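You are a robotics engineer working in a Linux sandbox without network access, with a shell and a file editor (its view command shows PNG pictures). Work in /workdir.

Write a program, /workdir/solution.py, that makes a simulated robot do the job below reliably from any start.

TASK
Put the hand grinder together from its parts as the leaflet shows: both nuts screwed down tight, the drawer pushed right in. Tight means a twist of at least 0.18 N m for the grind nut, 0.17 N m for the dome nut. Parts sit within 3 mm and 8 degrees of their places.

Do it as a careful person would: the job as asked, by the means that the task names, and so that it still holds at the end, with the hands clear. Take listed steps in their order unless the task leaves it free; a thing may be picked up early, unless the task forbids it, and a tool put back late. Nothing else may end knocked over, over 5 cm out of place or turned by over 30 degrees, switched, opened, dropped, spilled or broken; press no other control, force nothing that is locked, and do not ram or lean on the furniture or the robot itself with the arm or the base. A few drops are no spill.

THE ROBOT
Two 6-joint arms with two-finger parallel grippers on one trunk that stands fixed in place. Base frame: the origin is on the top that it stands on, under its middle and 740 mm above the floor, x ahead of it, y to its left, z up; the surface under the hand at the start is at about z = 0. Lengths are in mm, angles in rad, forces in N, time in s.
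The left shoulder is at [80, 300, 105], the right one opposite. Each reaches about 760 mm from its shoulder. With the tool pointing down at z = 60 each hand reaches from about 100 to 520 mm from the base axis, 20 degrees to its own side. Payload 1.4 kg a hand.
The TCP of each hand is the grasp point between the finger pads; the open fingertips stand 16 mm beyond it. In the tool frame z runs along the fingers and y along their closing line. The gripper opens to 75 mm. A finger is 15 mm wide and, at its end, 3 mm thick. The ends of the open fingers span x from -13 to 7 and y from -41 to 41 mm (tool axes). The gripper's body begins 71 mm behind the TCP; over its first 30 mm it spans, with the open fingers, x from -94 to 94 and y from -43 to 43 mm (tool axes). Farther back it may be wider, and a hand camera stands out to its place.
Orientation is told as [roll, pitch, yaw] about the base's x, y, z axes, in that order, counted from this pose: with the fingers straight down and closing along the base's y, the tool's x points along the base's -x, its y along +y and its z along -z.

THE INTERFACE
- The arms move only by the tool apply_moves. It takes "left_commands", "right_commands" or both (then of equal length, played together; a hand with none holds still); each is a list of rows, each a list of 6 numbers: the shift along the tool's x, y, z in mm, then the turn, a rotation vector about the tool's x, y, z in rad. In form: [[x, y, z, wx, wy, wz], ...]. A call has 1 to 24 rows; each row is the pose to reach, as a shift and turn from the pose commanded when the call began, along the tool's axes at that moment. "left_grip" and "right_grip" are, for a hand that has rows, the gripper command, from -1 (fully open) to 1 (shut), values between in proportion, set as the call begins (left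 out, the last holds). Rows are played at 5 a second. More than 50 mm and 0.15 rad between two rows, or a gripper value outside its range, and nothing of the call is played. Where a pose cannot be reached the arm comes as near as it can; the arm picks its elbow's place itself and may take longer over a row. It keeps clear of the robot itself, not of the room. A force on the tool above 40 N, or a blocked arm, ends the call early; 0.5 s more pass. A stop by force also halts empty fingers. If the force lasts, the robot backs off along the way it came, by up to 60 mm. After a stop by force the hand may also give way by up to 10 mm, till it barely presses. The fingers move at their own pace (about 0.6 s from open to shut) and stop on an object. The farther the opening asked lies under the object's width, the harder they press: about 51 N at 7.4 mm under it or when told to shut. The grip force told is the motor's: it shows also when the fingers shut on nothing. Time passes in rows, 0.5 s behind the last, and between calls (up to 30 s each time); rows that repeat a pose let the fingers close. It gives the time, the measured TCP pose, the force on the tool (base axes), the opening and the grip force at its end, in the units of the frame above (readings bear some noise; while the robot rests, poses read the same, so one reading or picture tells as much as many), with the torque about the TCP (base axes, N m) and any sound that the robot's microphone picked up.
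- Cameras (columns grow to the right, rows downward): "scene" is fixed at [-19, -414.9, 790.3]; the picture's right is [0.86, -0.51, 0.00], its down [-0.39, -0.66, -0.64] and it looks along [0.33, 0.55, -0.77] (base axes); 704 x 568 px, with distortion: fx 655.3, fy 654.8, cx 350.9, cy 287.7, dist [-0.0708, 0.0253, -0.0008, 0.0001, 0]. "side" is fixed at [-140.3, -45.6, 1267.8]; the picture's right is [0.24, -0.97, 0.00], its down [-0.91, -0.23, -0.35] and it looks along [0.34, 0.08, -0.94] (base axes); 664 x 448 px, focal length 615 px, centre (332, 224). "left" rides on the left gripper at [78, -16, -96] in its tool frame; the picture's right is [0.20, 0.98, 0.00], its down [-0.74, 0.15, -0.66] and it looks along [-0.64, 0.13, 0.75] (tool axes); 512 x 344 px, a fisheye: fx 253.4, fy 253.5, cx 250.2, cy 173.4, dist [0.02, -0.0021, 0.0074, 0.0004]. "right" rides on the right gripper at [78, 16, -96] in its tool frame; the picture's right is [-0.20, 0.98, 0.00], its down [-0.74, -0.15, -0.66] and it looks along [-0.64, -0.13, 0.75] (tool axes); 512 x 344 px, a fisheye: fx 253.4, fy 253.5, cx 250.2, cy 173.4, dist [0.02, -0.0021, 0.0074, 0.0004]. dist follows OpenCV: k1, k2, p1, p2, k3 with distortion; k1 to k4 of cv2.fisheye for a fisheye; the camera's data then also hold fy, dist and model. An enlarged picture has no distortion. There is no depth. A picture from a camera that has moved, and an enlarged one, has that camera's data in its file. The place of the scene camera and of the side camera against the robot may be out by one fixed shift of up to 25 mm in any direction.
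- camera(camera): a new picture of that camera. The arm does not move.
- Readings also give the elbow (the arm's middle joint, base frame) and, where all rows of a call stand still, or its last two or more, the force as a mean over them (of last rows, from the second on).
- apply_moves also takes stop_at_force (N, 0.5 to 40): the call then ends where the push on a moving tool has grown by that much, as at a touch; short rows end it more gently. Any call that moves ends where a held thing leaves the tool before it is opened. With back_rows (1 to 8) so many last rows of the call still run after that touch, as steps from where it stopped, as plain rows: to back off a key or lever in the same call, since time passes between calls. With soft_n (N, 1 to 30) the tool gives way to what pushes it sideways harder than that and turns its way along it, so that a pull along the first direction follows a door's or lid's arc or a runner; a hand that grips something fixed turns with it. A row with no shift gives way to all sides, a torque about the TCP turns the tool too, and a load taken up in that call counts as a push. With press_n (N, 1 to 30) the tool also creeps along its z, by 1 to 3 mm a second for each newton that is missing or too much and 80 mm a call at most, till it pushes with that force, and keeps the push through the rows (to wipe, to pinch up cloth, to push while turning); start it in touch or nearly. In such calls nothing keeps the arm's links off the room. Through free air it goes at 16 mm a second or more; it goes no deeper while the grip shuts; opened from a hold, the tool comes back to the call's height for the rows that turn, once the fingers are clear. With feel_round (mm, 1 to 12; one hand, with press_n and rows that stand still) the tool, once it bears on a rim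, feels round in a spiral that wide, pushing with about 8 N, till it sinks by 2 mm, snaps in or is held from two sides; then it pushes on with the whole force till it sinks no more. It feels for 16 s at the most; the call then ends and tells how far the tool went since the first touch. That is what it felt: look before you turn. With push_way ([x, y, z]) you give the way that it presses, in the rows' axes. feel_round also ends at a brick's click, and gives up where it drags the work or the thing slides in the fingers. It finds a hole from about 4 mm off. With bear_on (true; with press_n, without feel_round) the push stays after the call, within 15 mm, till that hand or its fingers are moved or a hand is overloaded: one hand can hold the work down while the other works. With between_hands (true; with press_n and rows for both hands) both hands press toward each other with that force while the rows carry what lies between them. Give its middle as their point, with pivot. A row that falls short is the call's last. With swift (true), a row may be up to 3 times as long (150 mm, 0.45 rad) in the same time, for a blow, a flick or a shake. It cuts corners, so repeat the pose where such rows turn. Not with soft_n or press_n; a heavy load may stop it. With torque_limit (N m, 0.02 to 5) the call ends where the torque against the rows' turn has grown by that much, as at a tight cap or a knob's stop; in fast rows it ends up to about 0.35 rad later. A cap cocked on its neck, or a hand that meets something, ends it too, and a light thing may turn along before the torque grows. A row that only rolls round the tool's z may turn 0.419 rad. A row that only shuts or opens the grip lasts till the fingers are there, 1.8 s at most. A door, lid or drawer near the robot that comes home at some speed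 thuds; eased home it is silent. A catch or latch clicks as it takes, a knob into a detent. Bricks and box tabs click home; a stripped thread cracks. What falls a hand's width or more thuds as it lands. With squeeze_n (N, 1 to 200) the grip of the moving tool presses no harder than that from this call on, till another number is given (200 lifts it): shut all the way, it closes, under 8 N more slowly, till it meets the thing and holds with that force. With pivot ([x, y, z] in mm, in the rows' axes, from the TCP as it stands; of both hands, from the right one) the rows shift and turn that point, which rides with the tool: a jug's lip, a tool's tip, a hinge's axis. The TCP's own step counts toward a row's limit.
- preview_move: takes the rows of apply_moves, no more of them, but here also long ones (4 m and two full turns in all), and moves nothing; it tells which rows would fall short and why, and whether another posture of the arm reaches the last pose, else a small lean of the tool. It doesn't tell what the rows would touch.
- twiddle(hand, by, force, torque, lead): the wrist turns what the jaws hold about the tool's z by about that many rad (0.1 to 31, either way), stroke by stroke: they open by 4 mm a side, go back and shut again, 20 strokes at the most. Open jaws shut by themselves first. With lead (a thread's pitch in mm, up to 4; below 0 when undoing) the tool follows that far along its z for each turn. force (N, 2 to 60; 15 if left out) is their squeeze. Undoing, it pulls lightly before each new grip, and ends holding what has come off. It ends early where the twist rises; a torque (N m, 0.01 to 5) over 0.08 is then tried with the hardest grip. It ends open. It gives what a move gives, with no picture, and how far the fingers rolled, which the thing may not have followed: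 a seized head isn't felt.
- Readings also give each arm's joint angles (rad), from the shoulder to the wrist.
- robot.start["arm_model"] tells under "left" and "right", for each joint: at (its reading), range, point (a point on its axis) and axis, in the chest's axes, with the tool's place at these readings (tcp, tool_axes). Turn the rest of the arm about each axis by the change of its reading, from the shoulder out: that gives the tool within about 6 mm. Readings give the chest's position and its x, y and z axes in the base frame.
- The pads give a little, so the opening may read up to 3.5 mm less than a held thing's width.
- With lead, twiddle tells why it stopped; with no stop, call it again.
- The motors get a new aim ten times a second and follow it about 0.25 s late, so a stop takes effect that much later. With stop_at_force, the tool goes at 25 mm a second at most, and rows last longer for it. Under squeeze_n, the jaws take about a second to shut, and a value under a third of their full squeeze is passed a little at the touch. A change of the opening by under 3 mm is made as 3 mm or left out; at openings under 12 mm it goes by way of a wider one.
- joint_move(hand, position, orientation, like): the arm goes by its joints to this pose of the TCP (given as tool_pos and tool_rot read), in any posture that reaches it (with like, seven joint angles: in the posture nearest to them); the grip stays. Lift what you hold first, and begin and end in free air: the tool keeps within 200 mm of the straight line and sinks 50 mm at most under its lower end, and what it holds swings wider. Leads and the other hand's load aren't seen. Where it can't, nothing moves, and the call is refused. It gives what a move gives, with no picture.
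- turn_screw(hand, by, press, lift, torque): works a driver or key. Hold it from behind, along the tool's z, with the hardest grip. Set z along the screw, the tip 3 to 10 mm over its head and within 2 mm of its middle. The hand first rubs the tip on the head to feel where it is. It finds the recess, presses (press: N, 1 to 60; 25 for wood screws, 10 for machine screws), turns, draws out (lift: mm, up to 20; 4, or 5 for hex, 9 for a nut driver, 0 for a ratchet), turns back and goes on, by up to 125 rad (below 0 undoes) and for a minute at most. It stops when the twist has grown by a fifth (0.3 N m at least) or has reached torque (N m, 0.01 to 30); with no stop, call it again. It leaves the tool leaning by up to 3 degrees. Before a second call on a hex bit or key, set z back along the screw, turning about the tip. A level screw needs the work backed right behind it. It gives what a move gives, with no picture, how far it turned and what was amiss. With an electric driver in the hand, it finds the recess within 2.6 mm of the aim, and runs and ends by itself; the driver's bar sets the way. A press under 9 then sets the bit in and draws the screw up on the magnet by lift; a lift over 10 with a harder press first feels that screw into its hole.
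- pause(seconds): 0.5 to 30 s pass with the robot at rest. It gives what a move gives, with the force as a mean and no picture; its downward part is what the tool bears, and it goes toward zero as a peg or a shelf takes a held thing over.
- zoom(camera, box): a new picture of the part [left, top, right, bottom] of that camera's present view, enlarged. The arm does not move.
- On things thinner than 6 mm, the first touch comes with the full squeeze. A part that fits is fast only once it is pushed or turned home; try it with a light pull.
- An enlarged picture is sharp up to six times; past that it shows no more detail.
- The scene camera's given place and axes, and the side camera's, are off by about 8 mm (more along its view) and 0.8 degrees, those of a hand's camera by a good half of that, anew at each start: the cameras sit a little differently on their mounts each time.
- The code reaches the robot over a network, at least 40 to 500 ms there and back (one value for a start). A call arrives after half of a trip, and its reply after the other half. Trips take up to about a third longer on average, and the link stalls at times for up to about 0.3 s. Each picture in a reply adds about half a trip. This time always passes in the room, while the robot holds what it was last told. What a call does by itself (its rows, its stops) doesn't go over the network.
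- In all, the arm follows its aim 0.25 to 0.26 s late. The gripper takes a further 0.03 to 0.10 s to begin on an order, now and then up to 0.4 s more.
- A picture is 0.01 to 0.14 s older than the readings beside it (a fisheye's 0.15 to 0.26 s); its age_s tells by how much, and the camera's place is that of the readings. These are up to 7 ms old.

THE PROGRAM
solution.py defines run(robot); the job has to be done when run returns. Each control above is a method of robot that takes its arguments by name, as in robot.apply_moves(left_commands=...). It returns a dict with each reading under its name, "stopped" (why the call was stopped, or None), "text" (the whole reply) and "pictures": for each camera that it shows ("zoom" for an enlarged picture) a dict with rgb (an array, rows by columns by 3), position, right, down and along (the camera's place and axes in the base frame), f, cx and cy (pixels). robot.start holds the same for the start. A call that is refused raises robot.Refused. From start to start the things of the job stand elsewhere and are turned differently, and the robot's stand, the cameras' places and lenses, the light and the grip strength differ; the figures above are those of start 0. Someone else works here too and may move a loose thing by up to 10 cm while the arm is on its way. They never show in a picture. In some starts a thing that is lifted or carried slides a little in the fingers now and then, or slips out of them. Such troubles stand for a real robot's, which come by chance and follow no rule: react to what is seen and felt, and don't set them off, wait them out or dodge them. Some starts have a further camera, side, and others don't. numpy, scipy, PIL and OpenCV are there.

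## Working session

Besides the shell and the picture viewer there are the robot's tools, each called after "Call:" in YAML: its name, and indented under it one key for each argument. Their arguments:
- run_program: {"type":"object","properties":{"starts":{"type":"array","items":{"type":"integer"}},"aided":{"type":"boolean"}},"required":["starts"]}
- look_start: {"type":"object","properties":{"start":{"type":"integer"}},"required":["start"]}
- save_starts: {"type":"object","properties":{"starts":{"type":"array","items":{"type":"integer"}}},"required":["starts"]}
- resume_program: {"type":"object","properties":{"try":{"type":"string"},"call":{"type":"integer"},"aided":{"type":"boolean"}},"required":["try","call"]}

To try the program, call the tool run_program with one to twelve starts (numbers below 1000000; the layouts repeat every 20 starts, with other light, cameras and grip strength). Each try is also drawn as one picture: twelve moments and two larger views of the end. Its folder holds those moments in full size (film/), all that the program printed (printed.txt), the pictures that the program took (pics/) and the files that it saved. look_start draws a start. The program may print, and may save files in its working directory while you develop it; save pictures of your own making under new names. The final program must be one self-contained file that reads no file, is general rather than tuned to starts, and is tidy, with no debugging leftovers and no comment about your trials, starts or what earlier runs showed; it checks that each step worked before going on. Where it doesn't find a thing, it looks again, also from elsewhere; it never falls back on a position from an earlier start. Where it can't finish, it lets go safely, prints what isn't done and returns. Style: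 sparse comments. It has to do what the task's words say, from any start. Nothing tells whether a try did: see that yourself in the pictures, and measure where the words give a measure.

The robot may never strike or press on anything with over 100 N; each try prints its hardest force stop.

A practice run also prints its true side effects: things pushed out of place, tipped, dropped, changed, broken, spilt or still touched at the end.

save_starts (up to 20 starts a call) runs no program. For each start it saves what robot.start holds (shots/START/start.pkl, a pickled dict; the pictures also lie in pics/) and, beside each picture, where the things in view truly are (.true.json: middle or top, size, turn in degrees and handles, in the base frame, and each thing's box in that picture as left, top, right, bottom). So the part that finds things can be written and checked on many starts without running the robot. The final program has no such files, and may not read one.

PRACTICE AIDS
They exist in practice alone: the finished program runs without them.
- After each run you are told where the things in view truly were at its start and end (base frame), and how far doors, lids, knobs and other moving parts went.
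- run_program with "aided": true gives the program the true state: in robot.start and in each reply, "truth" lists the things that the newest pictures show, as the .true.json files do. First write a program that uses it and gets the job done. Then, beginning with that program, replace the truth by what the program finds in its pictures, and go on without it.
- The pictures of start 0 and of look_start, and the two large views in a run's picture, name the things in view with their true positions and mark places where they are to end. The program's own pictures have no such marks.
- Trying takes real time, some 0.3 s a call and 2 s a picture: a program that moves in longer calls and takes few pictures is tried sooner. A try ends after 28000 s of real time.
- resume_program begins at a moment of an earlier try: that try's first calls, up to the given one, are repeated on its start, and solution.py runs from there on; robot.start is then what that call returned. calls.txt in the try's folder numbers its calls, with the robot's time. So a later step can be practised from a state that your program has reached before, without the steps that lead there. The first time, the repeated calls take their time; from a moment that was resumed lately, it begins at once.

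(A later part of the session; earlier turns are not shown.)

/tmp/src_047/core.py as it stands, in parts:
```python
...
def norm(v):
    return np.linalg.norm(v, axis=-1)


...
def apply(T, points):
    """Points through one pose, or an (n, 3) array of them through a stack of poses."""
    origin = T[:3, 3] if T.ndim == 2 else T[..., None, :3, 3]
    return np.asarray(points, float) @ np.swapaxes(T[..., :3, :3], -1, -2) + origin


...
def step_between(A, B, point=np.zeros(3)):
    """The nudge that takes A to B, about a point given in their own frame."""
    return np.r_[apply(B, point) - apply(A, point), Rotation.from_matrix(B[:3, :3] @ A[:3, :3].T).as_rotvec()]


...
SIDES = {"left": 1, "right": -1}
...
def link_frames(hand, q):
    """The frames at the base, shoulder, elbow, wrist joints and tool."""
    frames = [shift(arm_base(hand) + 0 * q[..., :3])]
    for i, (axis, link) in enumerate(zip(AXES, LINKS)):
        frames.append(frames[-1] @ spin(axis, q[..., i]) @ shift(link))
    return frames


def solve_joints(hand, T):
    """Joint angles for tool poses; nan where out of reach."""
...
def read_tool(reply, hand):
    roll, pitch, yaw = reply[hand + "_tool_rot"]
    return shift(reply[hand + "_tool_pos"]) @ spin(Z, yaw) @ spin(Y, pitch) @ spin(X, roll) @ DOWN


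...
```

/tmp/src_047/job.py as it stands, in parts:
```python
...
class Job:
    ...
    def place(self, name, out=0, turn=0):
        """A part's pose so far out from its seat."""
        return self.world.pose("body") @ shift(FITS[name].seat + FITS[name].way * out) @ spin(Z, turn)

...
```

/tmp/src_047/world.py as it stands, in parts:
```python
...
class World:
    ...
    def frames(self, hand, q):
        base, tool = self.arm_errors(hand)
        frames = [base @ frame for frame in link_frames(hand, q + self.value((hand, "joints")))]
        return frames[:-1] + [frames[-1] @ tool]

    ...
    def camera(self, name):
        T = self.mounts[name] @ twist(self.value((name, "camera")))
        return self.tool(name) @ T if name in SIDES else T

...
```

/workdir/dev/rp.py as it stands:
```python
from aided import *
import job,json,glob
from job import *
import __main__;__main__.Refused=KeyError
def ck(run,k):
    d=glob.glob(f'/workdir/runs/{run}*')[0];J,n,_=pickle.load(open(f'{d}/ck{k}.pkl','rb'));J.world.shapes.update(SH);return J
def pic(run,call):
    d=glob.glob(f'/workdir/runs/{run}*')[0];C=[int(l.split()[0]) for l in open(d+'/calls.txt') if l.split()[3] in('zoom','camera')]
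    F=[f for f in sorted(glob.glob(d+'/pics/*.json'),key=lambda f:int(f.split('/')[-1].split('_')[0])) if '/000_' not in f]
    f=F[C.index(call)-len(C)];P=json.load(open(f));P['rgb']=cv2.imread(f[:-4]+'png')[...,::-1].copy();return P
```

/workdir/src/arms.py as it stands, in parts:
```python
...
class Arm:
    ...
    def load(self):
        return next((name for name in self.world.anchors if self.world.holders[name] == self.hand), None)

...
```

View /workdir/pics/m.png

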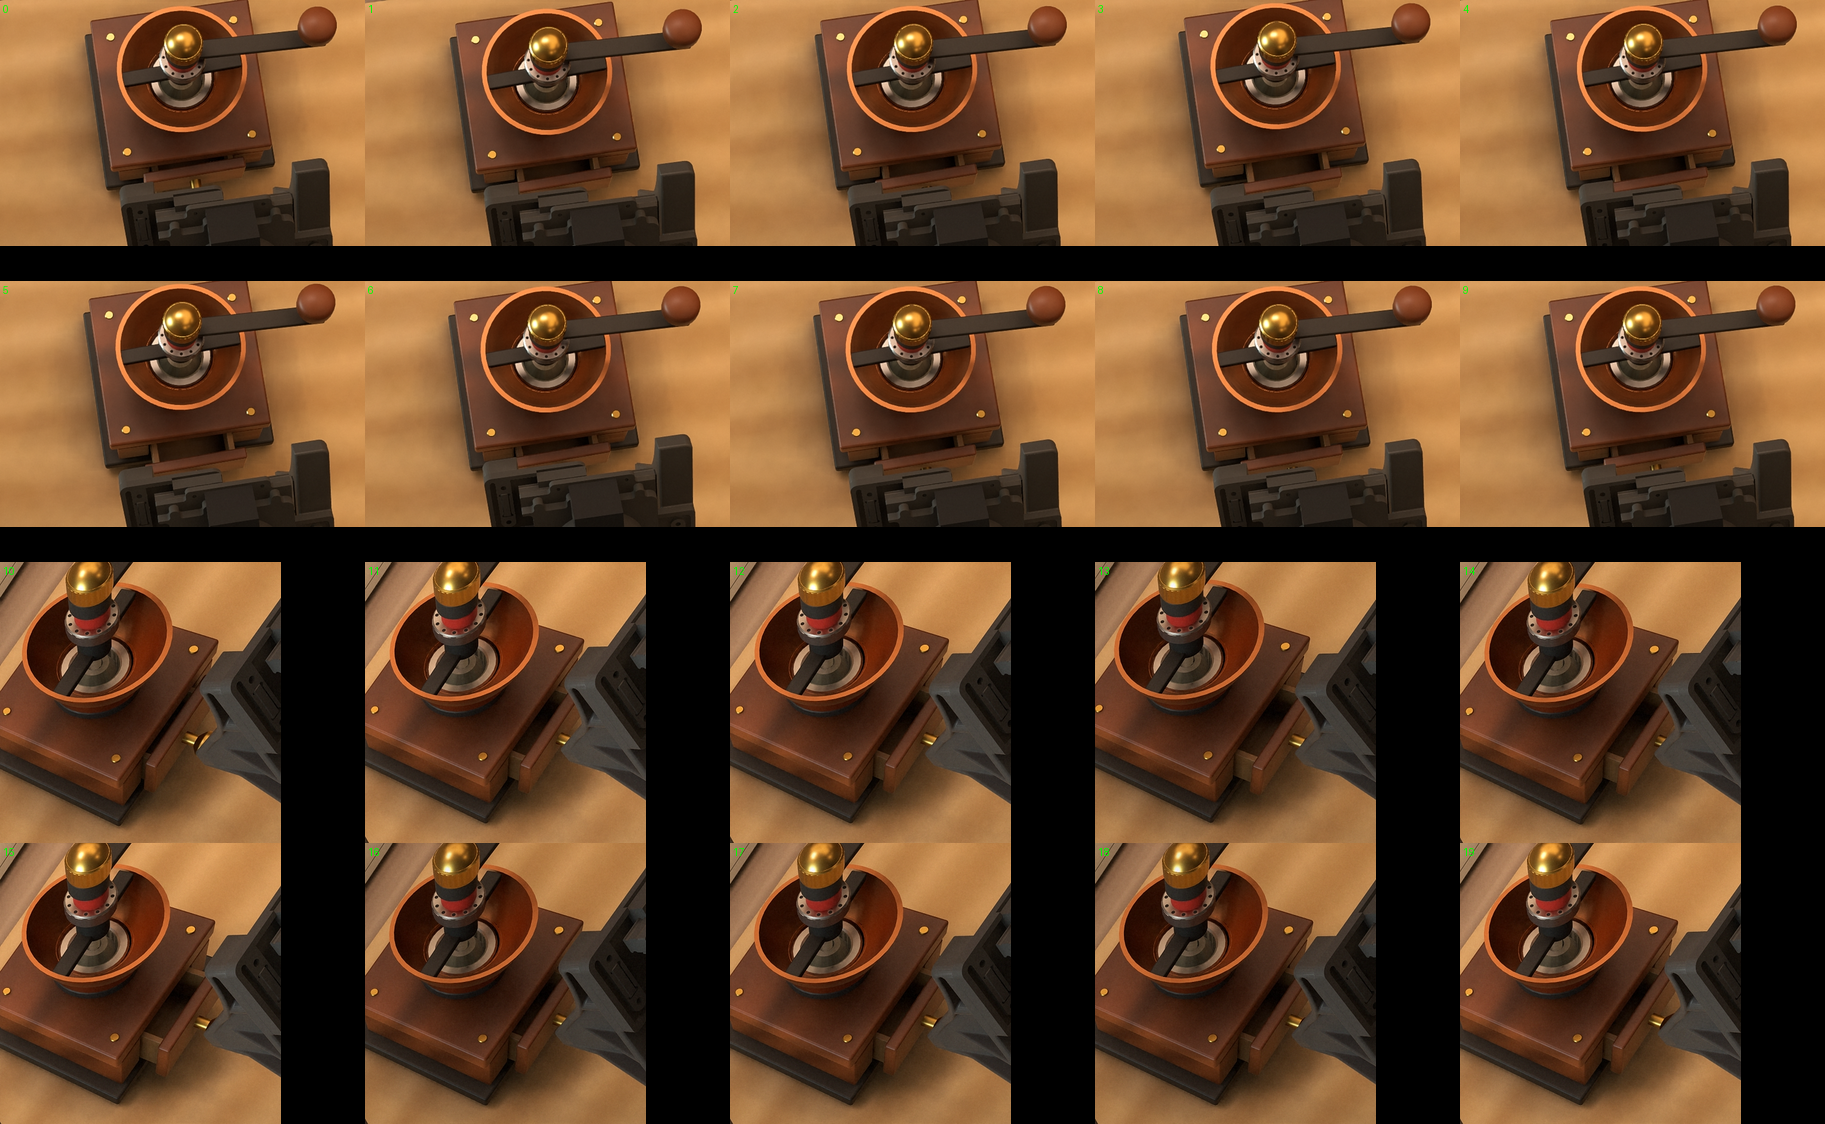

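```bash
cd /workdir && cat > solution.py <<'E'
def run(robot):
    print({k:v for k,v in robot.start.items() if k.startswith('right')}, robot.start['text'][:300])
    robot.zoom(camera='right',box=[170,120,350,280])
    robot.camera(camera='left')
E
cd dev && python3 - <<'E'
from rp import *
J=ck('048_start105',14);w=J.world
for n,h,q,r in pickle.load(open('/workdir/runs/048_start105/moves.pkl','rb')):
    if 553<=n<=570 or 592<=n<=596:
        T=w.frames(h,solve_joints(h,read_tool({h+'_'+k:v for k,v in r.items()},h)))[-1];A=w.frames(h,q)[-1];B=inv(J.place('drawer'))
        print(n,apply(B@T,(2,0,12))-KNOB,apply(B@A,(2,0,12))-KNOB,r['width'],r['grip_force'],r['ft_force'])
E
```

```text
553 [  7.35 -41.05  11.13] [  4.99 -48.88  -5.02] 38.6 0.3 [-5.9, -1.8, 8.5]
554 [ 11.95 -49.63 -20.55] [  3.37 -54.37 -14.21] 38.6 0.0 [0.4, -1.1, 1.0]
555 [  7.47 -47.31 -12.08] [ -1.46 -53.83  -3.26] 38.6 0.0 [0.9, -1.0, -1.0]
556 [  5.04 -48.18  -7.09] [ -3.15 -54.92   1.77] 38.6 0.0 [0.5, 1.9, 0.5]
557 [  5.   -48.23  -4.42] [ -3.13 -55.4    3.31] 38.6 0.1 [0.9, 1.1, -1.4]
558 [  4.14 -48.27  -3.61] [ -3.13 -55.4    3.31] 16.8 20.0 [0.6, 0.5, 0.4]
559 [  4.53 -47.48  -3.69] [ -3.14 -54.47   3.31] 16.8 19.9 [0.3, 0.4, 0.3]
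560 [  3.84 -48.22  -0.59] [ -5.88 -54.37   6.5 ] 16.8 19.9 [-0.4, -2.8, -0.9]
561 [  3.36 -48.08  -0.6 ] [ -8.14 -53.75   7.53] 16.8 20.0 [-0.4, -0.4, -0.2]
562 [  3.23 -48.18  -0.5 ] [ -9.23 -53.29   8.58] 16.8 19.7 [-0.8, -1.1, -0.2]
563 [  3.38 -32.78   0.73] [ -9.24 -37.36   8.58] 16.8 20.7 [-1.2, -1.6, -0.8]
564 [  2.99 -17.53   0.39] [ -9.25 -21.74   8.59] 16.8 19.5 [-1.0, -1.0, -0.2]
565 [ 2.55 -2.31  0.61] [-9.26 -6.28  8.59] 16.8 19.5 [-1.4, -1.7, 0.2]
566 [2.62 2.98 0.51] [ 0.44 26.68 22.43] 16.8 20.1 [-11.5, -1.1, 2.2]
567 [ 2.17  2.23 -0.16] [2.3  9.65 5.9 ] 16.8 20.3 [-7.4, 0.4, 8.7]
568 [ 4.42  6.96 -1.53] [2.3  9.65 5.9 ] 35.8 0.1 [-4.4, -0.8, 0.8]
569 [ 10.22 -17.96  19.59] [  2.32 -25.33  28.38] 35.8 0.0 [0.9, -2.1, -3.4]
570 [ 10.03 -19.15  41.87] [  2.32 -25.32  50.87] 74.8 0.1 [0.6, -1.2, -1.8]
592 [ 1.81  2.41 -1.09] [-0.03 27.17 22.49] 16.8 19.3 [-9.8, -0.8, 2.6]
593 [ 1.15  2.14 -2.08] [1.51 9.17 4.33] 16.8 19.5 [-6.3, 4.3, 5.7]
594 [ 6.38  6.71 -2.28] [1.51 9.17 4.33] 35.8 0.0 [-3.3, -1.1, 2.0]
595 [  9.44 -19.54  17.16] [  1.46 -25.81  26.79] 35.8 0.2 [0.9, -1.9, -2.8]
596 [  8.27 -17.93  39.74] [  1.45 -25.78  49.28] 74.8 0.0 [-0.1, 0.4, -1.7]
```

Call:
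resume_program:
  try: "047_start105"
  call: 559

```text
start 105: the program ran to its end; ended at 1199 s after 2 calls; force stops 0; side effects: boxmill drawer is still touched; picture: runs/049_start105/film.png
truly, at the start (base frame, mm): hand grinder body middle [384.0, 21.0, 93.0], turned -85.0 degrees; cone burr middle [331.0, 252.0, 21.0], turned -78.0 degrees; ring burr middle [249.0, 7.0, 20.0], turned 43.0 degrees; copper hopper middle [424.0, 227.0, 36.0], turned -85.0 degrees; lock ring middle [311.0, 120.0, 15.0], turned 36.0 degrees; hand grinder crank middle [313.0, -190.0, 28.0], turned 81.0 degrees; hand grinder drawer middle [431.0, -141.0, 31.0], turned -85.0 degrees; grind nut middle [255.0, -92.0, 15.0], turned -85.0 degrees; dome nut middle [228.0, -182.0, 20.0], turned 118.0 degrees; green staff t-shirt middle [349.0, 478.0, 40.0], its own corners (two of the hem, then the upper outer ends) [[426.0, 378.0, 2.0], [228.0, 478.0, 2.0], [236.0, 462.0, 19.0], [401.0, 486.0, 1.0]], the middle of its top edge [270.0, 524.0, 11.0], 14% lying open; grinder parts board middle [346.0, 17.0, 5.0], turned -85.0 degrees; grinder leaflet middle [623.0, 18.0, 133.0], turned -83.0 degrees; coffee filter bag middle [812.0, 159.0, 168.0], turned 108.0 degrees
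truly, at the end (base frame, mm): hand grinder body middle [385.0, 20.0, 93.0], turned -85.0 degrees; cone burr middle [382.0, 20.0, 85.0], turned -91.0 degrees; ring burr middle [382.0, 20.0, 84.0], turned 38.0 degrees; copper hopper middle [381.0, 20.0, 108.0], turned -83.0 degrees; lock ring middle [381.0, 20.0, 149.0], turned 38.0 degrees; hand grinder crank middle [385.0, -22.0, 172.0], turned -87.0 degrees; hand grinder drawer middle [359.0, 17.0, 45.0], turned -85.0 degrees; grind nut middle [382.0, 20.0, 139.0], turned -64.0 degrees; dome nut middle [382.0, 20.0, 176.0], turned 160.0 degrees; grinder parts board middle [346.0, 17.0, 5.0], turned -85.0 degrees; grinder leaflet middle [623.0, 18.0, 133.0], turned -83.0 degrees; green staff t-shirt middle [349.0, 478.0, 40.0], its own corners (two of the hem, then the upper outer ends) [[426.0, 378.0, 2.0], [228.0, 478.0, 2.0], [236.0, 462.0, 19.0], [401.0, 486.0, 1.0]], the middle of its top edge [270.0, 524.0, 11.0], 14% lying open
{'right_tool_pos': [310.3, 2.9, 52.4], 'right_tool_rot': [-0.037, -0.923, 0.122], 'right_ft_force': [-3.5, 0.8, 1.8], 'right_mean force': [-3.84, 0.93, 1.78], 'right_wrist_torque': [-0.01, 0.12, -0.01], 'right_width': 35.8, 'right_grip_force': 0.0, 'right_joint angles': [1.117, 0.168, 0.0, 2.122, 0.26, 2.33, 0.77], 'right_elbow': [88.0, -242.0, 364.9], "right joints allow a turn about the tool's z of": [1.222, -2.967]} t: 1198.5
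left_tool_pos: [280.1, 236.5, 380.1]
left_tool_rot: [-0.78, 0.78, 1.592]
left_ft_force: [1.4, -1.3, 0.8]
left_mean force: [1.29, -0.64, 0.67]
left_wrist_torque: [0.04, -0.05, 0.03]
left_width: 75.0
left_grip_force: 0.0
left_joint angles: [-0.449, -0.59, 0.0, 1.688, 1.337, 0.728, 1.805]
lef
```

```bash
cd /workdir/dev && sed -n 60,138p ../src/core.py && cat > t21.py <<'E'
from rp import *
np.set_printoptions(precision=2,suppress=True,linewidth=160)
for d in sorted(glob.glob('/workdir/runs/04[348]*/moves.pkl'))[:14]:
    M=pickle.load(open(d,'rb'))
    for h in SIDES:
        R=[(q,solve_joints(h,read_tool({h+'_'+k:v for k,v in r.items()},h)),r['grip_force']) for n,hh,q,r in M if hh==h]
        q=np.array([r[0] for r in R]);m=np.array([r[1] for r in R]);free=np.array([r[2]<2 for r in R])[1:]
        if free.sum()<30: continue
        e=(m-q)[1:]/DEG;dm=np.diff(m,axis=0)/DEG
        out=[]
        for j in range(6):
            i=free&(abs(dm[:,j])>1);s=np.sign(dm[i,j]);up,dn=np.median(e[i,j][s>0]),np.median(e[i,j][s<0])
            out.append(((up+dn)/2,(dn-up)/2,1.5*np.median(abs(e[i,j]-np.where(s>0,up,dn)))))
        print(d.split('/')[-2],h[0],*np.array(out).T)
E
python3 t21.py
```

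```text
    """Move T by step[:3] and turn it about centre by the rotation vector step[3:]."""
    return shift(centre + step[:3]) @ spin(unit(step[3:]), norm(step[3:])) @ shift(-centre) @ T


def step_between(A, B, point=np.zeros(3)):
    """The nudge that takes A to B, about a point given in their own frame."""
    return np.r_[apply(B, point) - apply(A, point), Rotation.from_matrix(B[:3, :3] @ A[:3, :3].T).as_rotvec()]


def heading(v):
    return np.arctan2(v[..., 1], v[..., 0])


def slant(v):
    return np.arccos(np.clip(v[..., 2], -1, 1))


def pointing(yaw, tilt):
    """A tool whose fingers lean by tilt towards yaw, the camera trailing."""
    return spin(Z, yaw) @ spin(Y, -np.asarray(tilt)) @ DOWN


# ---------------------------------------------------------------- kinematics

SIDES = {"left": 1, "right": -1}
LOWEST = np.array([-2.5, -1.535, .48, -1.535, -1.535, -2.059])
HIGHEST = np.array([2.5, 2.059, 3.054, 1.535, 1.535, 2.059])
AXES = (Z, Y, Y, Y, X, Z)
LINKS = np.array([(20, 0, 105), (0, 0, 264), (-60, 0, 245), (0, 0, 74.06), (0, 0, 0), (44, 0, 166.3)])


def arm_base(hand):
    return np.array([60., 300 * SIDES[hand], 0])


def link_frames(hand, q):
    """The frames at the base, shoulder, elbow, wrist joints and tool."""
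    frames = [shift(arm_base(hand) + 0 * q[..., :3])]
    for i, (axis, link) in enumerate(zip(AXES, LINKS)):
        frames.append(frames[-1] @ spin(axis, q[..., i]) @ shift(link))
    return frames


def solve_joints(hand, T):
    """Joint angles for tool poses; nan where out of reach."""
    wrist = T[..., :3, 3] - T[..., :3, :3] @ LINKS[5] - arm_base(hand)
    swing = heading(wrist)
    M = spin(Z, -swing) @ T
    pitch = np.arctan2(M[..., 0, 2], M[..., 2, 2]) % (2 * np.pi)
    out = norm(wrist[..., :2]) - LINKS[0, 0] - LINKS[3, 2] * np.sin(pitch)
    high = wrist[..., 2] - LINKS[0, 2] - LINKS[3, 2] * np.cos(pitch)
    upper, fore = norm(LINKS[1:3])
    cosine = (out**2 + high**2 - upper**2 - fore**2) / (2 * upper * fore)
    bend = np.arccos(np.where(np.abs(cosine) < .985, cosine, np.nan))
    shoulder = np.arctan2(out, high) - np.arctan2(fore * np.sin(bend), upper + fore * np.cos(bend))
    elbow = bend + np.arctan2(-LINKS[2, 0], LINKS[2, 2])
    lean, roll = np.arcsin(np.clip(-M[..., 1, 2], -1, 1)), np.arctan2(M[..., 1, 0], M[..., 1, 1])
    return np.stack([swing, shoulder, elbow, pitch - shoulder - elbow, lean, roll], -1)


def joint_room(q):
    return np.nan_to_num(np.minimum(q - LOWEST, HIGHEST - q).min(-1), nan=-9)


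def read_tool(reply, hand):
    roll, pitch, yaw = reply[hand + "_tool_rot"]
    return shift(reply[hand + "_tool_pos"]) @ spin(Z, yaw) @ spin(Y, pitch) @ spin(X, roll) @ DOWN


def say(*items):
    print(*(np.round(x, 2) if isinstance(x, (float, np.floating, np.ndarray)) else x for x in items), flush=True)


TRACES = []


def trace(*items):
    for hook in TRACES:
        hook(*items)
043_start101 l [ 0.03  0.   -0.07  0.17 -0.04 -0.1 ] [0.07 0.15 0.08 0.24 0.25 0.43] [0.2  0.23 0.2  0.24 0.05 0.34]
043_start84 l [ 0.07 -0.11  0.22 -0.32 -0.03 -0.15] [ 0.15  0.18  0.25  0.43  0.31 -0.05] [0.15 0.19 0.23 0.33 0.13 0.18]
044_start101 l [ 0.03 -0.01 -0.    0.02 -0.08 -0.  ] [0.12 0.15 0.11 0.27 0.1  0.18] [0.17 0.28 0.32 0.32 0.2  0.3 ]
044_start101 r [-0.46 -0.03  0.25  0.05  0.08 -0.71] [-0.18  0.26  0.26  0.12  0.21  0.54] [0.57 0.39 0.73 0.74 0.44 0.73]
044_start80 l [ 0.08 -0.35 -0.36  0.37 -0.02 -0.07] [-0.01  0.07  0.11  0.07  0.12  0.23] [0.35 0.59 0.96 0.85 0.33 0.27]
044_start80 r [-0.   -0.04  0.26 -0.24  0.19  0.04] [ 0.23  0.08  0.07 -0.19  0.37  0.22] [0.56 0.16 0.22 0.31 0.45 0.45]
044_start84 l [-0.16 -0.12  0.11 -0.08 -0.26 -0.08] [0.19 0.11 0.15 0.13 0.32 0.26] [0.2  0.37 0.4  0.33 0.2  0.31]
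044_start84 r [ 0.36 -0.17  0.3   0.06  0.14  0.03] [-0.1   0.17  0.19  0.22  0.21  0.29] [0.58 0.28 0.45 0.46 0.33 0.45]
044_start89 l [ 0.05 -0.06 -0.07  0.07 -0.03 -0.16] [0.13 0.18 0.29 0.27 0.29 0.12] [0.21 0.26 0.35 0.39 0.21 0.33]
044_start89 r [ 0.55 -0.15  0.01  0.56  0.01  0.46] [-0.12  0.31  0.2   0.11  0.14  0.21] [0.93 0.48 0.48 0.88 0.4  0.97]
048_start105 l [-0.01 -0.31  0.21 -0.12 -0.11 -0.18] [ 0.12  0.07 -0.    0.07  0.18  0.16] [0.14 0.35 0.54 0.46 0.13 0.42]
048_start105 r [-0.45  0.25  0.64 -0.72  0.34 -0.75] [0.59 0.21 0.86 1.19 0.33 0.49] [0.77 0.2  0.42 0.55 0.41 0.78]
048_start111 l [-0.39  0.01 -0.23  0.14 -0.21 -0.2 ] [0.46 0.15 0.05 0.19 0.3  0.15] [0.35 0.36 0.53 0.6  0.32 0.39]
048_start111 r [-0.06 -0.03 -0.17 -0.07  0.23  0.06] [0.08 0.15 0.11 0.05 0.14 0.13] [0.28 0.31 0.29 0.33 0.28 0.42]
```

```bash
cd /workdir/dev && cat > t22.py <<'E'
from rp import *
np.set_printoptions(precision=1,suppress=True,linewidth=160)
run,h=sys.argv[1:3];last=None
for n,hh,q,r in pickle.load(open(glob.glob(f'/workdir/runs/{run}*/moves.pkl')[0],'rb')):
    if hh==h and (last is None or norm(q-last)>.5):
        T=read_tool({h+'_'+k:v for k,v in r.items()},h);m=solve_joints(h,T);last=q
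        C=link_frames(h,q)[-1];s=step_between(C,T)
        print(n,q,(m-q)/DEG,s[:3],s[3:]/DEG)
E
python3 t22.py 048_start105 right; python3 t22.py 044_start89 right
```

```text
5 [ 0.1  0.2  1.6  1.4 -0.   0.1] [ 0.1  0.3 -0.   0.1  0.1 -0. ] [-0.1  0.3 -0.9] [-0.1  0.3  0.1]
6 [-0.5 -0.6  1.7  1.3 -0.9  1.8] [ 0.1  0.3 -0.2 -0.3  0.7  0. ] [ 1.9 -1.5 -0.2] [-0.6 -0.  -0.3]
73 [ 1.  -0.1  2.2  0.3  0.   0. ] [-0.1 -0.  -0.7  0.8 -0.3  0.2] [0.1 0.6 2.8] [ 0.2  0.4 -0.1]
87 [ 0.8  0.3  1.2  0.9 -0.1 -0.1] [-0.  -0.3  1.4  0.1  0.2  0.1] [-3.1 -3.8 -6.8] [-1.   0.8 -0.2]
92 [ 0.8  0.2  1.7  0.5 -0.1 -0.1] [0.2 0.1 0.4 0.4 0.4 0.3] [-2.9 -1.4 -4.1] [-0.7  0.6 -0.3]
107 [ 0.8  0.3  1.2  0.9 -0.1 -0.1] [-0.1 -0.8  0.8 -0.3  0.1  0. ] [-1.1 -2.1  1.5] [ 0.2 -0.2 -0.2]
111 [-0.5 -0.6  1.7  1.3 -0.9  1.8] [ 0.2  0.2  0.1 -0.3  0.4  0.1] [ 1.8 -0.9 -1.1] [-0.2  0.2 -0.1]
285 [ 0.2 -0.1  2.1  1.  -0.3 -1.2] [-0.2  0.  -0.2  0.3 -0.1  0. ] [-0.4 -0.7  0.5] [ 0.1  0.2 -0.2]
294 [0.9 0.1 1.9 1.1 0.4 1.4] [-0.8 -0.3  0.6 -0.2 -0.7 -0.9] [-0.7 -3.5 -1.5] [0.1 0.8 0.1]
301 [ 0.7 -0.4  2.5  0.5 -0.2 -0.3] [-0.4  0.1 -0.   0.5  0.  -0.3] [ 0.1 -2.6 -1.2] [-0.5  0.3 -0.2]
311 [0.9 0.4 1.  1.2 0.5 0.7] [-0.5 -1.1  2.2 -0.8 -0.7 -0.5] [-1.2 -5.  -3.5] [-0.2  0.7  0.2]
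334 [-0.5 -0.6  1.7  1.3 -0.9  1.8] [ 0.7 -0.4  0.8 -1.8  1.2  0.7] [ 2.7 -1.1 -1.8] [-0.9 -0.6 -0.5]
484 [0.5 0.  2.2 0.1 0.3 0.3] [-1.   0.5 -0.6 -0.7  0.4 -1.1] [ 7.6 -6.2  2.2] [-0.7 -0.8 -0.7]
496 [1.3 0.1 2.1 0.5 0.8 1. ] [-1.   0.7  1.8 -2.2 -0.2 -1.8] [  4.4  -6.4 -10.7] [-1.6  0.1  0.3]
601 [-0.5 -0.6  1.7  1.3 -0.9  1.8] [ 1.1 -0.5  1.2 -2.6  1.8  1.2] [ 4.6 -1.4 -3.3] [-1.2 -0.6 -0.6]
8 [-0.2  0.5  1.2  1.5 -0.  -0.2] [ 2.3 -1.6  0.3  2.3 -5.1  1.8] [-6.5 31.6  9.8] [5.2 0.2 0.5]
9 [-0.5 -0.6  1.7  1.3 -0.9  1.8] [-0.1  0.2 -0.6  0.5  0.1 -0.3] [-0.3 -0.4  1. ] [-0.2  0.1 -0.1]
112 [ 0.6 -0.3  1.7  1.4  0.2 -1.8] [-0.  -0.3  0.2 -0.2 -0.3  0.3] [-0.7  0.1 -0. ] [ 0.5 -0.1 -0.2]
134 [ 0.4 -0.9  2.1  1.4  0.6 -1.6] [-1.9  0.  -0.3 -0.6 -1.2 -2.3] [ 0.8 -0.8  1.3] [-0.2  0.3  0.3]
159 [ 0.1 -0.6  1.6  1.4 -0.7  1.8] [-0.6 -0.5  0.1  0.5 -0.4 -1.1] [-2.7 -1.4  0.2] [-0.1 -0.6  0.3]
183 [-0.5 -0.6  1.7  1.3 -0.9  1.8] [-0.1 -0.3  0.1  0.3 -0.1  0.2] [-1.4  0.4  0. ] [ 0.2  0.1 -0.1]
254 [ 0.6 -0.3  1.7  1.4  0.2 -1.8] [-0.1 -0.2  0.3 -0.3 -0.2  0.1] [-0.   0.3 -0.6] [ 0.3 -0.1 -0.1]
277 [ 0.4 -0.9  2.1  1.4  0.6 -1.6] [ 0.4  0.2 -0.3  0.5  0.   0.4] [-0.7  0.4  0.4] [0.1 0.2 0.1]
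301 [ 0.1 -0.6  1.6  1.4 -0.7  1.8] [ 0.8 -0.1  0.2 -0.3  0.6  0.7] [-0.5  1.5 -0.9] [-0.2  0.2  0.1]
326 [-0.5 -0.6  1.7  1.3 -0.9  1.8] [ 1.4 -0.3  0.1 -0.4  0.8  1. ] [-0.7  3.4 -0.3] [-0.1  0.2  0.3]
401 [ 0.6 -0.3  1.7  1.4  0.2 -1.8] [ 0.1 -0.1  0.  -0.  -0.2  0.3] [-0.8  0.8  0.2] [ 0.4  0.  -0.1]
412 [ 0.4 -0.9  2.1  1.4  0.6 -1.6] [ 0.2 -0.4  0.5 -0.2 -0.1  0.2] [-0.1  0.8 -2.1] [ 0.2 -0.1  0.2]
425 [ 0.1 -0.6  1.6  1.4 -0.7  1.8] [ 0.8 -0.6  0.5 -0.1  0.7  0.4] [-2.9  0.8 -1.9] [-0.4 -0.   0.1]
436 [-0.5 -0.6  1.7  1.3 -0.9  1.8] [ 0.9 -0.5  0.3 -0.1  0.9  0.4] [-1.8  2.2 -2. ] [-0.5  0.2  0.1]
448 [ 1.2  0.3  1.7  0.6 -0.1 -0.1] [-0.1 -0.   0.2  0.1 -0.2  0.3] [-0.3 -1.2 -0.9] [-0.2  0.4 -0.3]
458 [ 0.9  0.4  1.   1.2 -0.  -0. ] [ 0.1 -0.3  0.8 -0.4 -0.4 -0.3] [-1.7  0.4 -1.3] [0.1 0.2 0.5]
481 [-0.5 -0.6  1.7  1.3 -0.9  1.8] [-0.1  0.3 -0.1  0.2 -0.  -0.4] [ 0.7 -0.7 -0.6] [-0.1  0.1  0.1]
503 [ 0.6 -0.3  1.7  1.4  0.2 -1.8] [-0.1  0.3 -0.1 -0.2 -0.1  0.1] [ 1.3  1.  -0.9] [ 0.1  0.1 -0.2]
522 [ 0.4 -0.9  2.1  1.4  0.6 -1.6] [ 2.9  0.6 -0.2  1.4  1.3  2.8] [-0.1  2.9 -1.2] [0.1 0.3 0.2]
543 [ 0.1 -0.6  1.6  1.4 -0.7  1.8] [ 0.6 -0.4 -0.2  0.2  0.8  0.6] [-2.2  0.1  0.2] [-0.4  0.  -0.3]
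565 [-0.5 -0.6  1.7  1.3 -0.9  1.8] [-0.2  0.2 -1.   1.5 -0.  -0.6] [-2.7  0.8  1.7] [-0.1  0.4  0.1]
651 [ 1.3  0.4  1.6  1.2 -0.7 -1.4] [ 0.9 -0.2 -0.2  0.1 -0.4  1.4] [-6.9  0.5  3. ] [-0.4  0.4 -0.2]
667 [ 0.9 -0.2  2.2 -0.3  0.1  0. ] [ 1.  -0.3 -0.2  1.4  0.5  0.1] [-6.4  2.2 -1.4] [-0.7  0.5  0.5]
703 [-0.5 -0.6  1.7  1.3 -0.9  1.8] [-0.3  0.6 -0.9  1.7  0.1 -1.3] [-1.6 -0.1 -0.7] [-0.4  0.6  0.4]
725 [ 0.6 -0.3  1.7  1.4  0.2 -1.8] [ 0.8 -0.1 -0.3  0.9 -0.1  0.7] [-4.2  1.8  0.8] [0.1 0.4 0.2]
744 [ 0.4 -0.9  2.1  1.4  0.6 -1.6] [ 4.6  1.2 -1.3  3.2  2.2  4.5] [-2.3  3.2  1.7] [0.  0.5 0.3]
765 [ 0.1 -0.6  1.6  1.4 -0.7  1.8] [ 1.1 -0.5 -0.4  0.7  0.7  0.6] [-5.8  1.4  0.9] [-0.3  0.1  0.3]
784 [-0.5 -0.6  1.7  1.3 -0.9  1.8] [-0.4  0.5 -1.3  2.  -0.2 -1.2] [-2.8  0.5  1.7] [-0.2  0.4  0.3]
814 [1.4 0.3 1.6 1.  0.5 1.4] [ 0.7 -0.1 -0.7  1.1 -0.4  0.8] [-5.7  1.1  3.6] [0.2 0.5 0.1]
826 [ 0.9  0.4  1.   1.2 -0.   0. ] [ 0.5 -0.4  1.   0.7  0.   0.7] [-7.1 -1.7 -3.7] [-0.8  1.1 -0.1]
852 [ 0.9 -0.1  2.   0.1  0.  -0.1] [ 0.7  0.1 -0.1  0.7  0.3  0.5] [-4.3  1.8 -1.6] [-0.3  0.6  0.2]
916 [ 1.  -0.   1.8  0.3  0.4  0.4] [ 0.7 -0.3 -0.2  0.6  0.3  0.3] [-4.6  1.2  1.4] [0.  0.1 0.3]
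942 [ 0.9 -0.1  2.   0.1  0.1  0.1] [ 0.6 -0.5 -0.7  2.  -0.1  0.6] [-6.6  0.7  2.1] [-0.2  0.9  0.5]
994 [1.  0.1 1.7 0.4 0.5 0.1] [ 0.3 -0.2  0.4  0.8 -0.8  0.3] [-5.2 -0.2 -4.1] [-0.4  1.   0.7]
1055 [ 1.1 -0.1  2.3 -0.6  0.6  0.1] [ 0.6  0.3 -0.4  2.3  0.5  0.8] [-3.7  1.5 -6.7] [-1.2  1.3  0.1]
1059 [ 1.1 -0.1  2.5 -0.9  0.4 -0.2] [ 1.2 -0.5  0.3  1.4  1.3  0.5] [-6.   0.7 -4.6] [-0.6  1.  -0.1]
1080 [ 0.8  0.4  1.   1.2 -0.3 -0.2] [ 0.5 -0.4  0.3  0.   0.2  0.1] [-3.4  0.8  1.4] [-0.  -0.2  0.3]
1113 [-0.5 -0.6  1.7  1.3 -0.9  1.8] [ 0.3  0.5 -1.2  1.6  0.6 -0.7] [-1.9  1.1  0.7] [-0.5  0.6  0.3]
1135 [ 1.2 -0.3  2.3  0.7 -0.5 -0.8] [ 1.2  0.1 -0.4 -0.   0.1  1.5] [-5.5  2.1  1.5] [-0.2  0.6 -0. ]
1149 [ 0.7  0.4  1.1  1.2 -0.6 -0.9] [ 0.6 -1.2  1.9 -0.7 -0.2  0.6] [-7.2  0.1 -0.5] [0.1 0.5 0.2]
1171 [-0.5 -0.6  1.7  1.3 -0.9  1.8] [-0.   0.3 -0.9  1.3  0.  -1. ] [-2.1  0.9  0.9] [-0.4  0.2  0.4]
1195 [ 0.6 -0.3  1.7  1.4  0.2 -1.8] [ 0.6 -0.3 -0.3  0.7 -0.2  0.6] [-3.7  1.2  1.4] [0.3 0.2 0.1]
1217 [ 0.4 -0.9  2.1  1.4  0.6 -1.6] [ 2.5  0.5 -1.2  2.4  1.   2.1] [-3.1  1.3  1.8] [-0.1  0.6  0.5]
1239 [ 0.1 -0.6  1.6  1.4 -0.7  1.8] [ 1.3 -0.6 -0.3  0.4  1.   1. ] [-5.1  1.5  0.4] [-0.4  0.2  0.1]
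1260 [-0.5 -0.6  1.7  1.3 -0.9  1.8] [-0.4  0.3 -1.   2.3 -0.1 -1. ] [-3.8  0.8  0. ] [0.  0.9 0.2]
1340 [ 0.9 -0.4  2.4  0.4  0.2  0.3] [ 1.5 -0.6 -0.5  1.8  0.   1.8] [-9.4  2.2  2. ] [0.3 1.2 0.1]
1369 [ 0.9 -0.2  2.3  0.2 -0.1 -0. ] [ 1.2 -0.8  0.5  2.   0.1  1. ] [-12.2  -2.4  -3.6] [-1.   1.6  0.4]
1378 [-0.5 -0.6  1.7  1.3 -0.9  1.8] [-0.2  1.  -1.4  2.2  0.1 -1.4] [-1.1 -0.2 -0.3] [-0.3  1.   0.4]
1392 [ 0.9 -0.4  2.4  0.3 -0.   0. ] [ 1.4 -1.   0.2  1.2  0.3  1.4] [-9.   0.9  0.5] [0.2 1.  0.2]
1413 [ 0.9 -0.1  2.4 -0.2 -0.   0. ] [ 0.5 -0.4  1.9  9.1  0.7  0.3] [-24.6 -27.2 -37.9] [-8.2  6.6 -0.2]
1442 [-0.5 -0.6  1.7  1.3 -0.9  1.8] [ 0.1  0.2 -0.5  1.5  0.3 -0.8] [-2.6  1.  -1.8] [-0.3  0.8  0.3]
```

```bash
cd /workdir/dev && sed -i 's/norm(q-last)>.5)/norm(q-last)>.5 or len(sys.argv)>3) and (len(sys.argv)<4 or int(sys.argv[3])<=n<=int(sys.argv[4]))/; s/s\[3:\]\/DEG)/s[3:]\/DEG,r["width"],round(float(joint_room(q)),2))/' t22.py && python3 t22.py 048_start105 right 284 335;  python3 t22.py 044_start89 right 565 703
```

```text
285 [ 0.2 -0.1  2.1  1.  -0.3 -1.2] [-0.2  0.  -0.2  0.3 -0.1  0. ] [-0.4 -0.7  0.5] [ 0.1  0.2 -0.2] 40.0 0.51
287 [ 0.2 -0.   2.2  0.9 -0.3 -1.2] [-0.2 -0.  -0.5  0.6 -0.2  0.1] [ 0.2 -0.5  2.2] [ 0.1  0.2 -0.3] 40.0 0.63
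289 [ 0.2 -0.   2.2  0.8 -0.3 -1.2] [ 0.  -0.2 -0.2  0.6  0.1  0.1] [-1.  -0.3  1.6] [-0.1  0.1 -0. ] 40.0 0.7
290 [ 0.2 -0.   2.2  0.8 -0.3 -1.2] [-0.  -0.  -0.3  0.5  0.2  0.1] [-0.1 -0.6  1.4] [-0.2  0.1 -0.1] 40.0 0.71
291 [ 0.2 -0.   2.2  0.8 -0.3 -1.2] [-0.3  0.  -0.4  0.6  0.2 -0.2] [ 0.2 -1.7  1.4] [-0.2  0.1 -0.1] 22.1 0.71
292 [ 0.2 -0.1  2.1  1.  -0.3 -1.2] [-0.1  0.7  0.3 -0.   0.1 -0.2] [-1.6 -1.3 -4.2] [-0.3  0.9  0. ] 22.1 0.52
294 [0.9 0.1 1.9 1.1 0.4 1.4] [-0.8 -0.3  0.6 -0.2 -0.7 -0.9] [-0.7 -3.5 -1.5] [0.1 0.8 0.1] 22.1 0.42
296 [0.8 0.1 2.1 1.  0.3 1.4] [-0.  -0.2  0.1  0.2 -0.2  0.1] [-1.  -0.7  0.3] [ 0.   0.2 -0.1] 22.1 0.58
297 [0.8 0.1 2.1 0.9 0.3 1.4] [-0.1 -0.   0.1  0.2 -0.2 -0.1] [-1.  -1.1 -0.6] [-0.1  0.4 -0.1] 22.1 0.6
298 [0.8 0.1 2.1 0.9 0.3 1.4] [ 0.   0.1  0.1  0.2 -0.2  0. ] [-1.4 -0.8 -1.1] [-0.2  0.4 -0. ] 36.1 0.6
299 [0.8 0.  1.9 1.1 0.3 1.4] [-0.3  0.5  0.3 -0.5 -0.1 -0.2] [ 1.  -0.7 -3.5] [-0.2  0.3 -0.1] 36.1 0.42
301 [ 0.7 -0.4  2.5  0.5 -0.2 -0.3] [-0.4  0.1 -0.   0.5  0.  -0.3] [ 0.1 -2.6 -1.2] [-0.5  0.3 -0.2] 39.2 0.6
303 [ 0.7 -0.4  2.6  0.3 -0.2 -0.3] [-0.2 -0.2 -0.3  0.8  0.4  0.1] [ 0.4 -2.3  0.7] [-0.4  0.1 -0.5] 39.2 0.5
305 [ 0.7 -0.3  2.6  0.2 -0.2 -0.3] [-0.1  0.2 -0.7  0.9  0.6 -0.1] [ 1.6 -1.2  1.4] [-0.6 -0.  -0.4] 39.2 0.45
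306 [ 0.7 -0.3  2.6  0.2 -0.2 -0.3] [-0.1  0.2 -0.5  0.5  0.3 -0.2] [ 1.6 -0.7  0.9] [-0.4 -0.1 -0.2] 39.2 0.44
307 [ 0.7 -0.3  2.6  0.2 -0.2 -0.3] [ 0.   0.1 -0.3  0.1  0.2  0. ] [1.4 0.5 1.1] [-0.1 -0.2 -0.2] 22.1 0.44
308 [ 0.7 -0.4  2.5  0.4 -0.2 -0.3] [ 0.1  0.5  0.7 -0.   0.3  0.1] [-2.6 -2.7 -6.7] [-0.9  0.9 -0.2] 22.1 0.58
311 [0.9 0.4 1.  1.2 0.5 0.7] [-0.5 -1.1  2.2 -0.8 -0.7 -0.5] [-1.2 -5.  -3.5] [-0.2  0.7  0.2] 22.1 0.34
316 [0.9 0.4 1.1 1.1 0.5 0.7] [-0.4  0.4  0.8  0.3 -0.5 -0. ] [-0.2 -2.8 -8.2] [-0.8  1.3 -0.1] 22.1 0.42
317 [0.9 0.4 1.2 1.1 0.5 0.7] [-0.3  0.5  0.1  0.5 -0.4  0.1] [ 0.  -1.7 -5.1] [-0.5  0.9 -0.2] 22.1 0.47
318 [0.9 0.3 1.2 1.1 0.5 0.7] [-0.4  0.5  0.1  0.5 -0.5  0.2] [ 0.4 -1.9 -5.5] [-0.5  1.  -0.3] 22.1 0.48
319 [0.9 0.3 1.2 1.1 0.5 0.7] [-0.4  0.7  0.2  0.1 -0.4  0.3] [ 1.4 -0.8 -6.6] [-0.4  0.9 -0.4] 22.1 0.48
320 [0.9 0.3 1.2 1.1 0.5 0.7] [-0.4  0.5  0.5 -0.2 -0.5 -0. ] [ 1.3 -0.8 -7.3] [-0.5  0.9 -0.1] 22.1 0.48
321 [0.9 0.3 1.2 1.1 0.5 0.7] [-0.4  0.5  0.8 -0.5 -0.5 -0.2] [ 1.4 -0.6 -8.2] [-0.5  0.9  0.1] 22.1 0.47
322 [0.9 0.3 1.2 1.1 0.5 0.7] [-0.4  0.4  1.2 -0.7 -0.6 -0.5] [ 1.5 -1.2 -9.2] [-0.6  0.9  0.2] 22.1 0.47
326 [0.9 0.3 1.2 1.  0.5 0.7] [-0.5  0.7 -0.1  0.4 -0.4  0. ] [ 1.8 -1.9 -5.9] [-0.6  0.9 -0.3] 22.1 0.53
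327 [0.9 0.3 1.3 1.  0.5 0.7] [-0.1 -0.   0.3 -0.4  0.1  0. ] [ 1.2 -0.6 -1.2] [ 0.  -0.1 -0.2] 22.1 0.58
328 [0.9 0.3 1.3 1.  0.5 0.7] [ 0.  -0.1  0.4 -0.5  0.1  0. ] [ 0.4  0.2 -1.1] [ 0.1 -0.1 -0.1] 36.1 0.58
329 [0.9 0.4 1.1 1.1 0.5 0.7] [-0.2 -0.8  1.6 -1.1  0.1 -0. ] [ 0.5 -2.3 -1.4] [ 0.2 -0.3 -0.2] 36.1 0.41
334 [-0.5 -0.6  1.7  1.3 -0.9  1.8] [ 0.7 -0.4  0.8 -1.8  1.2  0.7] [ 2.7 -1.1 -1.8] [-0.9 -0.6 -0.5] 75.0 0.19
565 [-0.5 -0.6  1.7  1.3 -0.9  1.8] [-0.2  0.2 -1.   1.5 -0.  -0.6] [-2.7  0.8  1.7] [-0.1  0.4  0.1] 75.0 0.19
570 [-0.5 -0.6  1.7  1.3 -0.9  1.8] [-0.2  0.2 -1.   1.5 -0.  -0.5] [-2.6  0.8  1.7] [-0.1  0.4  0.1] 75.0 0.19
645 [-0.5 -0.6  1.7  1.3 -0.9  1.8] [-0.1  0.2 -1.   1.5 -0.1 -0.6] [-2.8  1.1  1.7] [-0.1  0.4  0.2] 75.0 0.19
651 [ 1.3  0.4  1.6  1.2 -0.7 -1.4] [ 0.9 -0.2 -0.2  0.1 -0.4  1.4] [-6.9  0.5  3. ] [-0.4  0.4 -0.2] 36.1 0.36
653 [ 1.3  0.4  1.6  1.2 -0.7 -1.4] [ 1.  -0.6  0.5 -1.  -0.2  1.4] [-6.8  1.1  1.7] [0.2 0.  0. ] 36.1 0.3
655 [ 1.3  0.5  1.7  1.1 -0.8 -1.4] [ 0.9 -0.3 -0.3  0.2 -0.   0.9] [-5.8  0.7  3.3] [-0.2  0.   0.3] 36.1 0.45
657 [ 1.3  0.5  1.6  1.2 -0.7 -1.5] [ 0.7 -0.8  0.5 -0.7 -0.7  1.1] [-6.3  0.9  3.4] [ 0.4  0.5 -0.2] 36.1 0.37
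658 [ 1.3  0.6  1.6  1.2 -0.7 -1.5] [ 1.  -0.5 -0.1  0.1 -1.2  1. ] [-9.   1.6  5.3] [0.2 1.  0. ] 35.8 0.37
659 [ 1.3  0.6  1.6  1.2 -0.7 -1.5] [ 1.2 -0.7 -0.5  0.6 -1.6  0.9] [-11.6   2.1   8.2] [0.3 1.4 0.3] 35.8 0.37
660 [ 1.3  0.6  1.6  1.1 -0.7 -1.5] [ 1.1 -0.7 -0.7  1.  -2.4  0.5] [-13.    2.8  10.4] [0.6 2.2 0.3] 35.8 0.39
661 [ 1.3  0.6  1.6  1.1 -0.7 -1.5] [ 0.9 -1.  -0.6  0.9 -2.8  0.4] [-13.    3.5  12.2] [1.1 2.6 0.2] 35.8 0.4
662 [ 1.3  0.6  1.6  1.1 -0.7 -1.5] [ 0.8 -1.  -0.5  0.8 -3.4  0. ] [-13.4   4.   12.2] [1.4 3.  0.2] 35.8 0.4
663 [ 1.3  0.6  1.6  1.1 -0.7 -1.5] [ 0.8 -1.2 -0.1 -0.  -2.5  0.6] [-11.3   4.4  10.8] [ 1.5  2.1 -0. ] 19.0 0.4
664 [ 1.3  0.5  1.5  1.3 -0.7 -1.5] [ 0.8  0.1  0.3 -0.4 -0.8  0.6] [-7.   0.5 -0.6] [-0.2  0.8  0.2] 17.9 0.24
667 [ 0.9 -0.2  2.2 -0.3  0.1  0. ] [ 1.  -0.3 -0.2  1.4  0.5  0.1] [-6.4  2.2 -1.4] [-0.7  0.5  0.5] 17.9 0.81
673 [ 0.9 -0.2  2.2 -0.3 -0.1 -0. ] [ 0.7 -0.4  0.2  0.6  0.4  0.5] [-5.1  1.2 -1.5] [-0.1  0.6  0.2] 17.9 0.82
674 [ 0.9 -0.2  2.3 -0.3 -0.1 -0. ] [ 1.  -0.8 -0.3  1.2  0.9  0.1] [-5.5  1.1  3.7] [-0.1  0.   0.1] 17.9 0.8
675 [ 0.8 -0.2  2.3 -0.3 -0.1 -0. ] [ 1.1 -0.8 -0.1  1.2  0.6  0.2] [-7.   1.8  2.5] [-0.1  0.2  0.4] 17.9 0.8
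676 [ 0.8 -0.2  2.3 -0.3 -0.1 -0. ] [ 1.  -0.8  0.   1.3  0.5  0.2] [-6.9  1.1  0.7] [-0.3  0.4  0.4] 17.9 0.8
677 [ 0.8 -0.2  2.3 -0.3 -0.1 -0. ] [ 1.  -0.8  0.   1.5  0.7  0.3] [-6.8  0.6 -0.1] [-0.5  0.6  0.2] 17.9 0.8
678 [ 0.8 -0.2  2.3 -0.3 -0.1 -0. ] [ 1.  -0.7  0.   1.3  0.7  0.2] [-6.5  1.2 -0.2] [-0.4  0.5  0.2] 17.9 0.8
681 [ 0.8 -0.2  2.3 -0.3 -0.1 -0. ] [ 0.9 -0.7 -0.1  1.5  0.7  0.3] [-6.1  0.6  0.3] [-0.4  0.5  0.1] 17.9 0.8
682 [ 0.8 -0.2  2.3 -0.3 -0.1 -0. ] [ 1.  -0.8 -0.3  1.5  0.9  0.4] [-5.8  0.9  1.5] [-0.3  0.5 -0. ] 17.9 0.8
683 [ 0.8 -0.2  2.3 -0.3 -0.1 -0. ] [ 1.  -0.7 -0.1  1.3  1.   0.5] [-6.1  1.3  1.5] [-0.2  0.5 -0. ] 17.9 0.79
684 [ 0.8 -0.2  2.3 -0.4 -0.1 -0. ] [ 0.9 -1.  -0.4  0.1  0.7  0.5] [-4.5  3.   9.6] [ 1.1 -0.5  0.1] 17.9 0.74
685 [ 0.9 -0.2  2.3 -0.3 -0.1 -0. ] [ 0.8 -0.3  0.5  0.2  0.8  0.1] [-4.6  0.9 -3.2] [-0.4  0.2  0.1] 17.9 0.8
686 [ 0.9 -0.2  2.2 -0.3 -0.1 -0. ] [ 0.8 -0.5  0.6  0.4  0.4  0.2] [-6.3  0.8 -2.9] [-0.3  0.5  0.4] 17.9 0.81
687 [ 0.8 -0.2  2.2 -0.3 -0.1 -0. ] [ 1.  -0.7  0.5  0.5  0.7  0.4] [-6.8  1.2 -1. ] [-0.1  0.4  0.2] 17.9 0.81
688 [ 0.8 -0.2  2.2 -0.3 -0.1 -0. ] [ 0.9 -0.8  0.5  0.5  0.8  0.5] [-6.4  0.7 -0.1] [0.  0.4 0. ] 17.9 0.81
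689 [ 0.8 -0.2  2.2 -0.3 -0.1 -0. ] [ 0.9 -0.8  0.4  0.8  0.6  0.4] [-6.5  0.5 -0.3] [-0.1  0.5  0.2] 17.9 0.81
692 [ 0.9 -0.2  2.3 -0.3 -0.1 -0. ] [ 0.7 -0.7 -0.2  1.   0.4  0.6] [-5.   1.1  2.6] [0.2 0.5 0.1] 17.9 0.8
693 [ 0.9 -0.2  2.3 -0.3 -0.1 -0. ] [ 0.5 -0.5 -0.3  1.3 -0.1  0.6] [-5.1  1.2  1. ] [-0.   0.8  0.5] 17.9 0.79
694 [ 0.9 -0.2  2.3 -0.4 -0.1 -0. ] [ 0.6 -1.1 -0.4  1.4  0.1  0.6] [-5.5  0.8  6.1] [0.4 0.4 0.3] 17.9 0.75
695 [ 0.9 -0.2  2.4 -0.5 -0.1 -0. ] [ 0.5 -2.3 -1.1  0.5  0.9  0.2] [-1.2  0.6 23.6] [ 2.2 -1.8 -0.5] 17.9 0.68
696 [ 0.9 -0.1  2.4 -0.5 -0.1 -0. ] [ 0.5 -2.5 -1.   0.1  0.9  0.2] [-1.2  0.6 26.5] [ 2.7 -2.2 -0.4] 17.9 0.67
697 [ 0.9 -0.1  2.4 -0.5 -0.1 -0. ] [ 0.6 -1.2 -0.  -0.8  1.1  0.3] [-1.1  0.7 11.9] [ 1.5 -1.2 -0.6] 31.9 0.67
698 [ 0.9 -0.2  2.2 -0.3 -0.1 -0. ] [ 0.7  0.2 -0.6  1.   0.7  0.2] [-2.3  2.3 -0.4] [-0.4  0.4 -0. ] 31.9 0.82
703 [-0.5 -0.6  1.7  1.3 -0.9  1.8] [-0.3  0.6 -0.9  1.7  0.1 -1.3] [-1.6 -0.1 -0.7] [-0.4  0.6  0.4] 75.0 0.19
```

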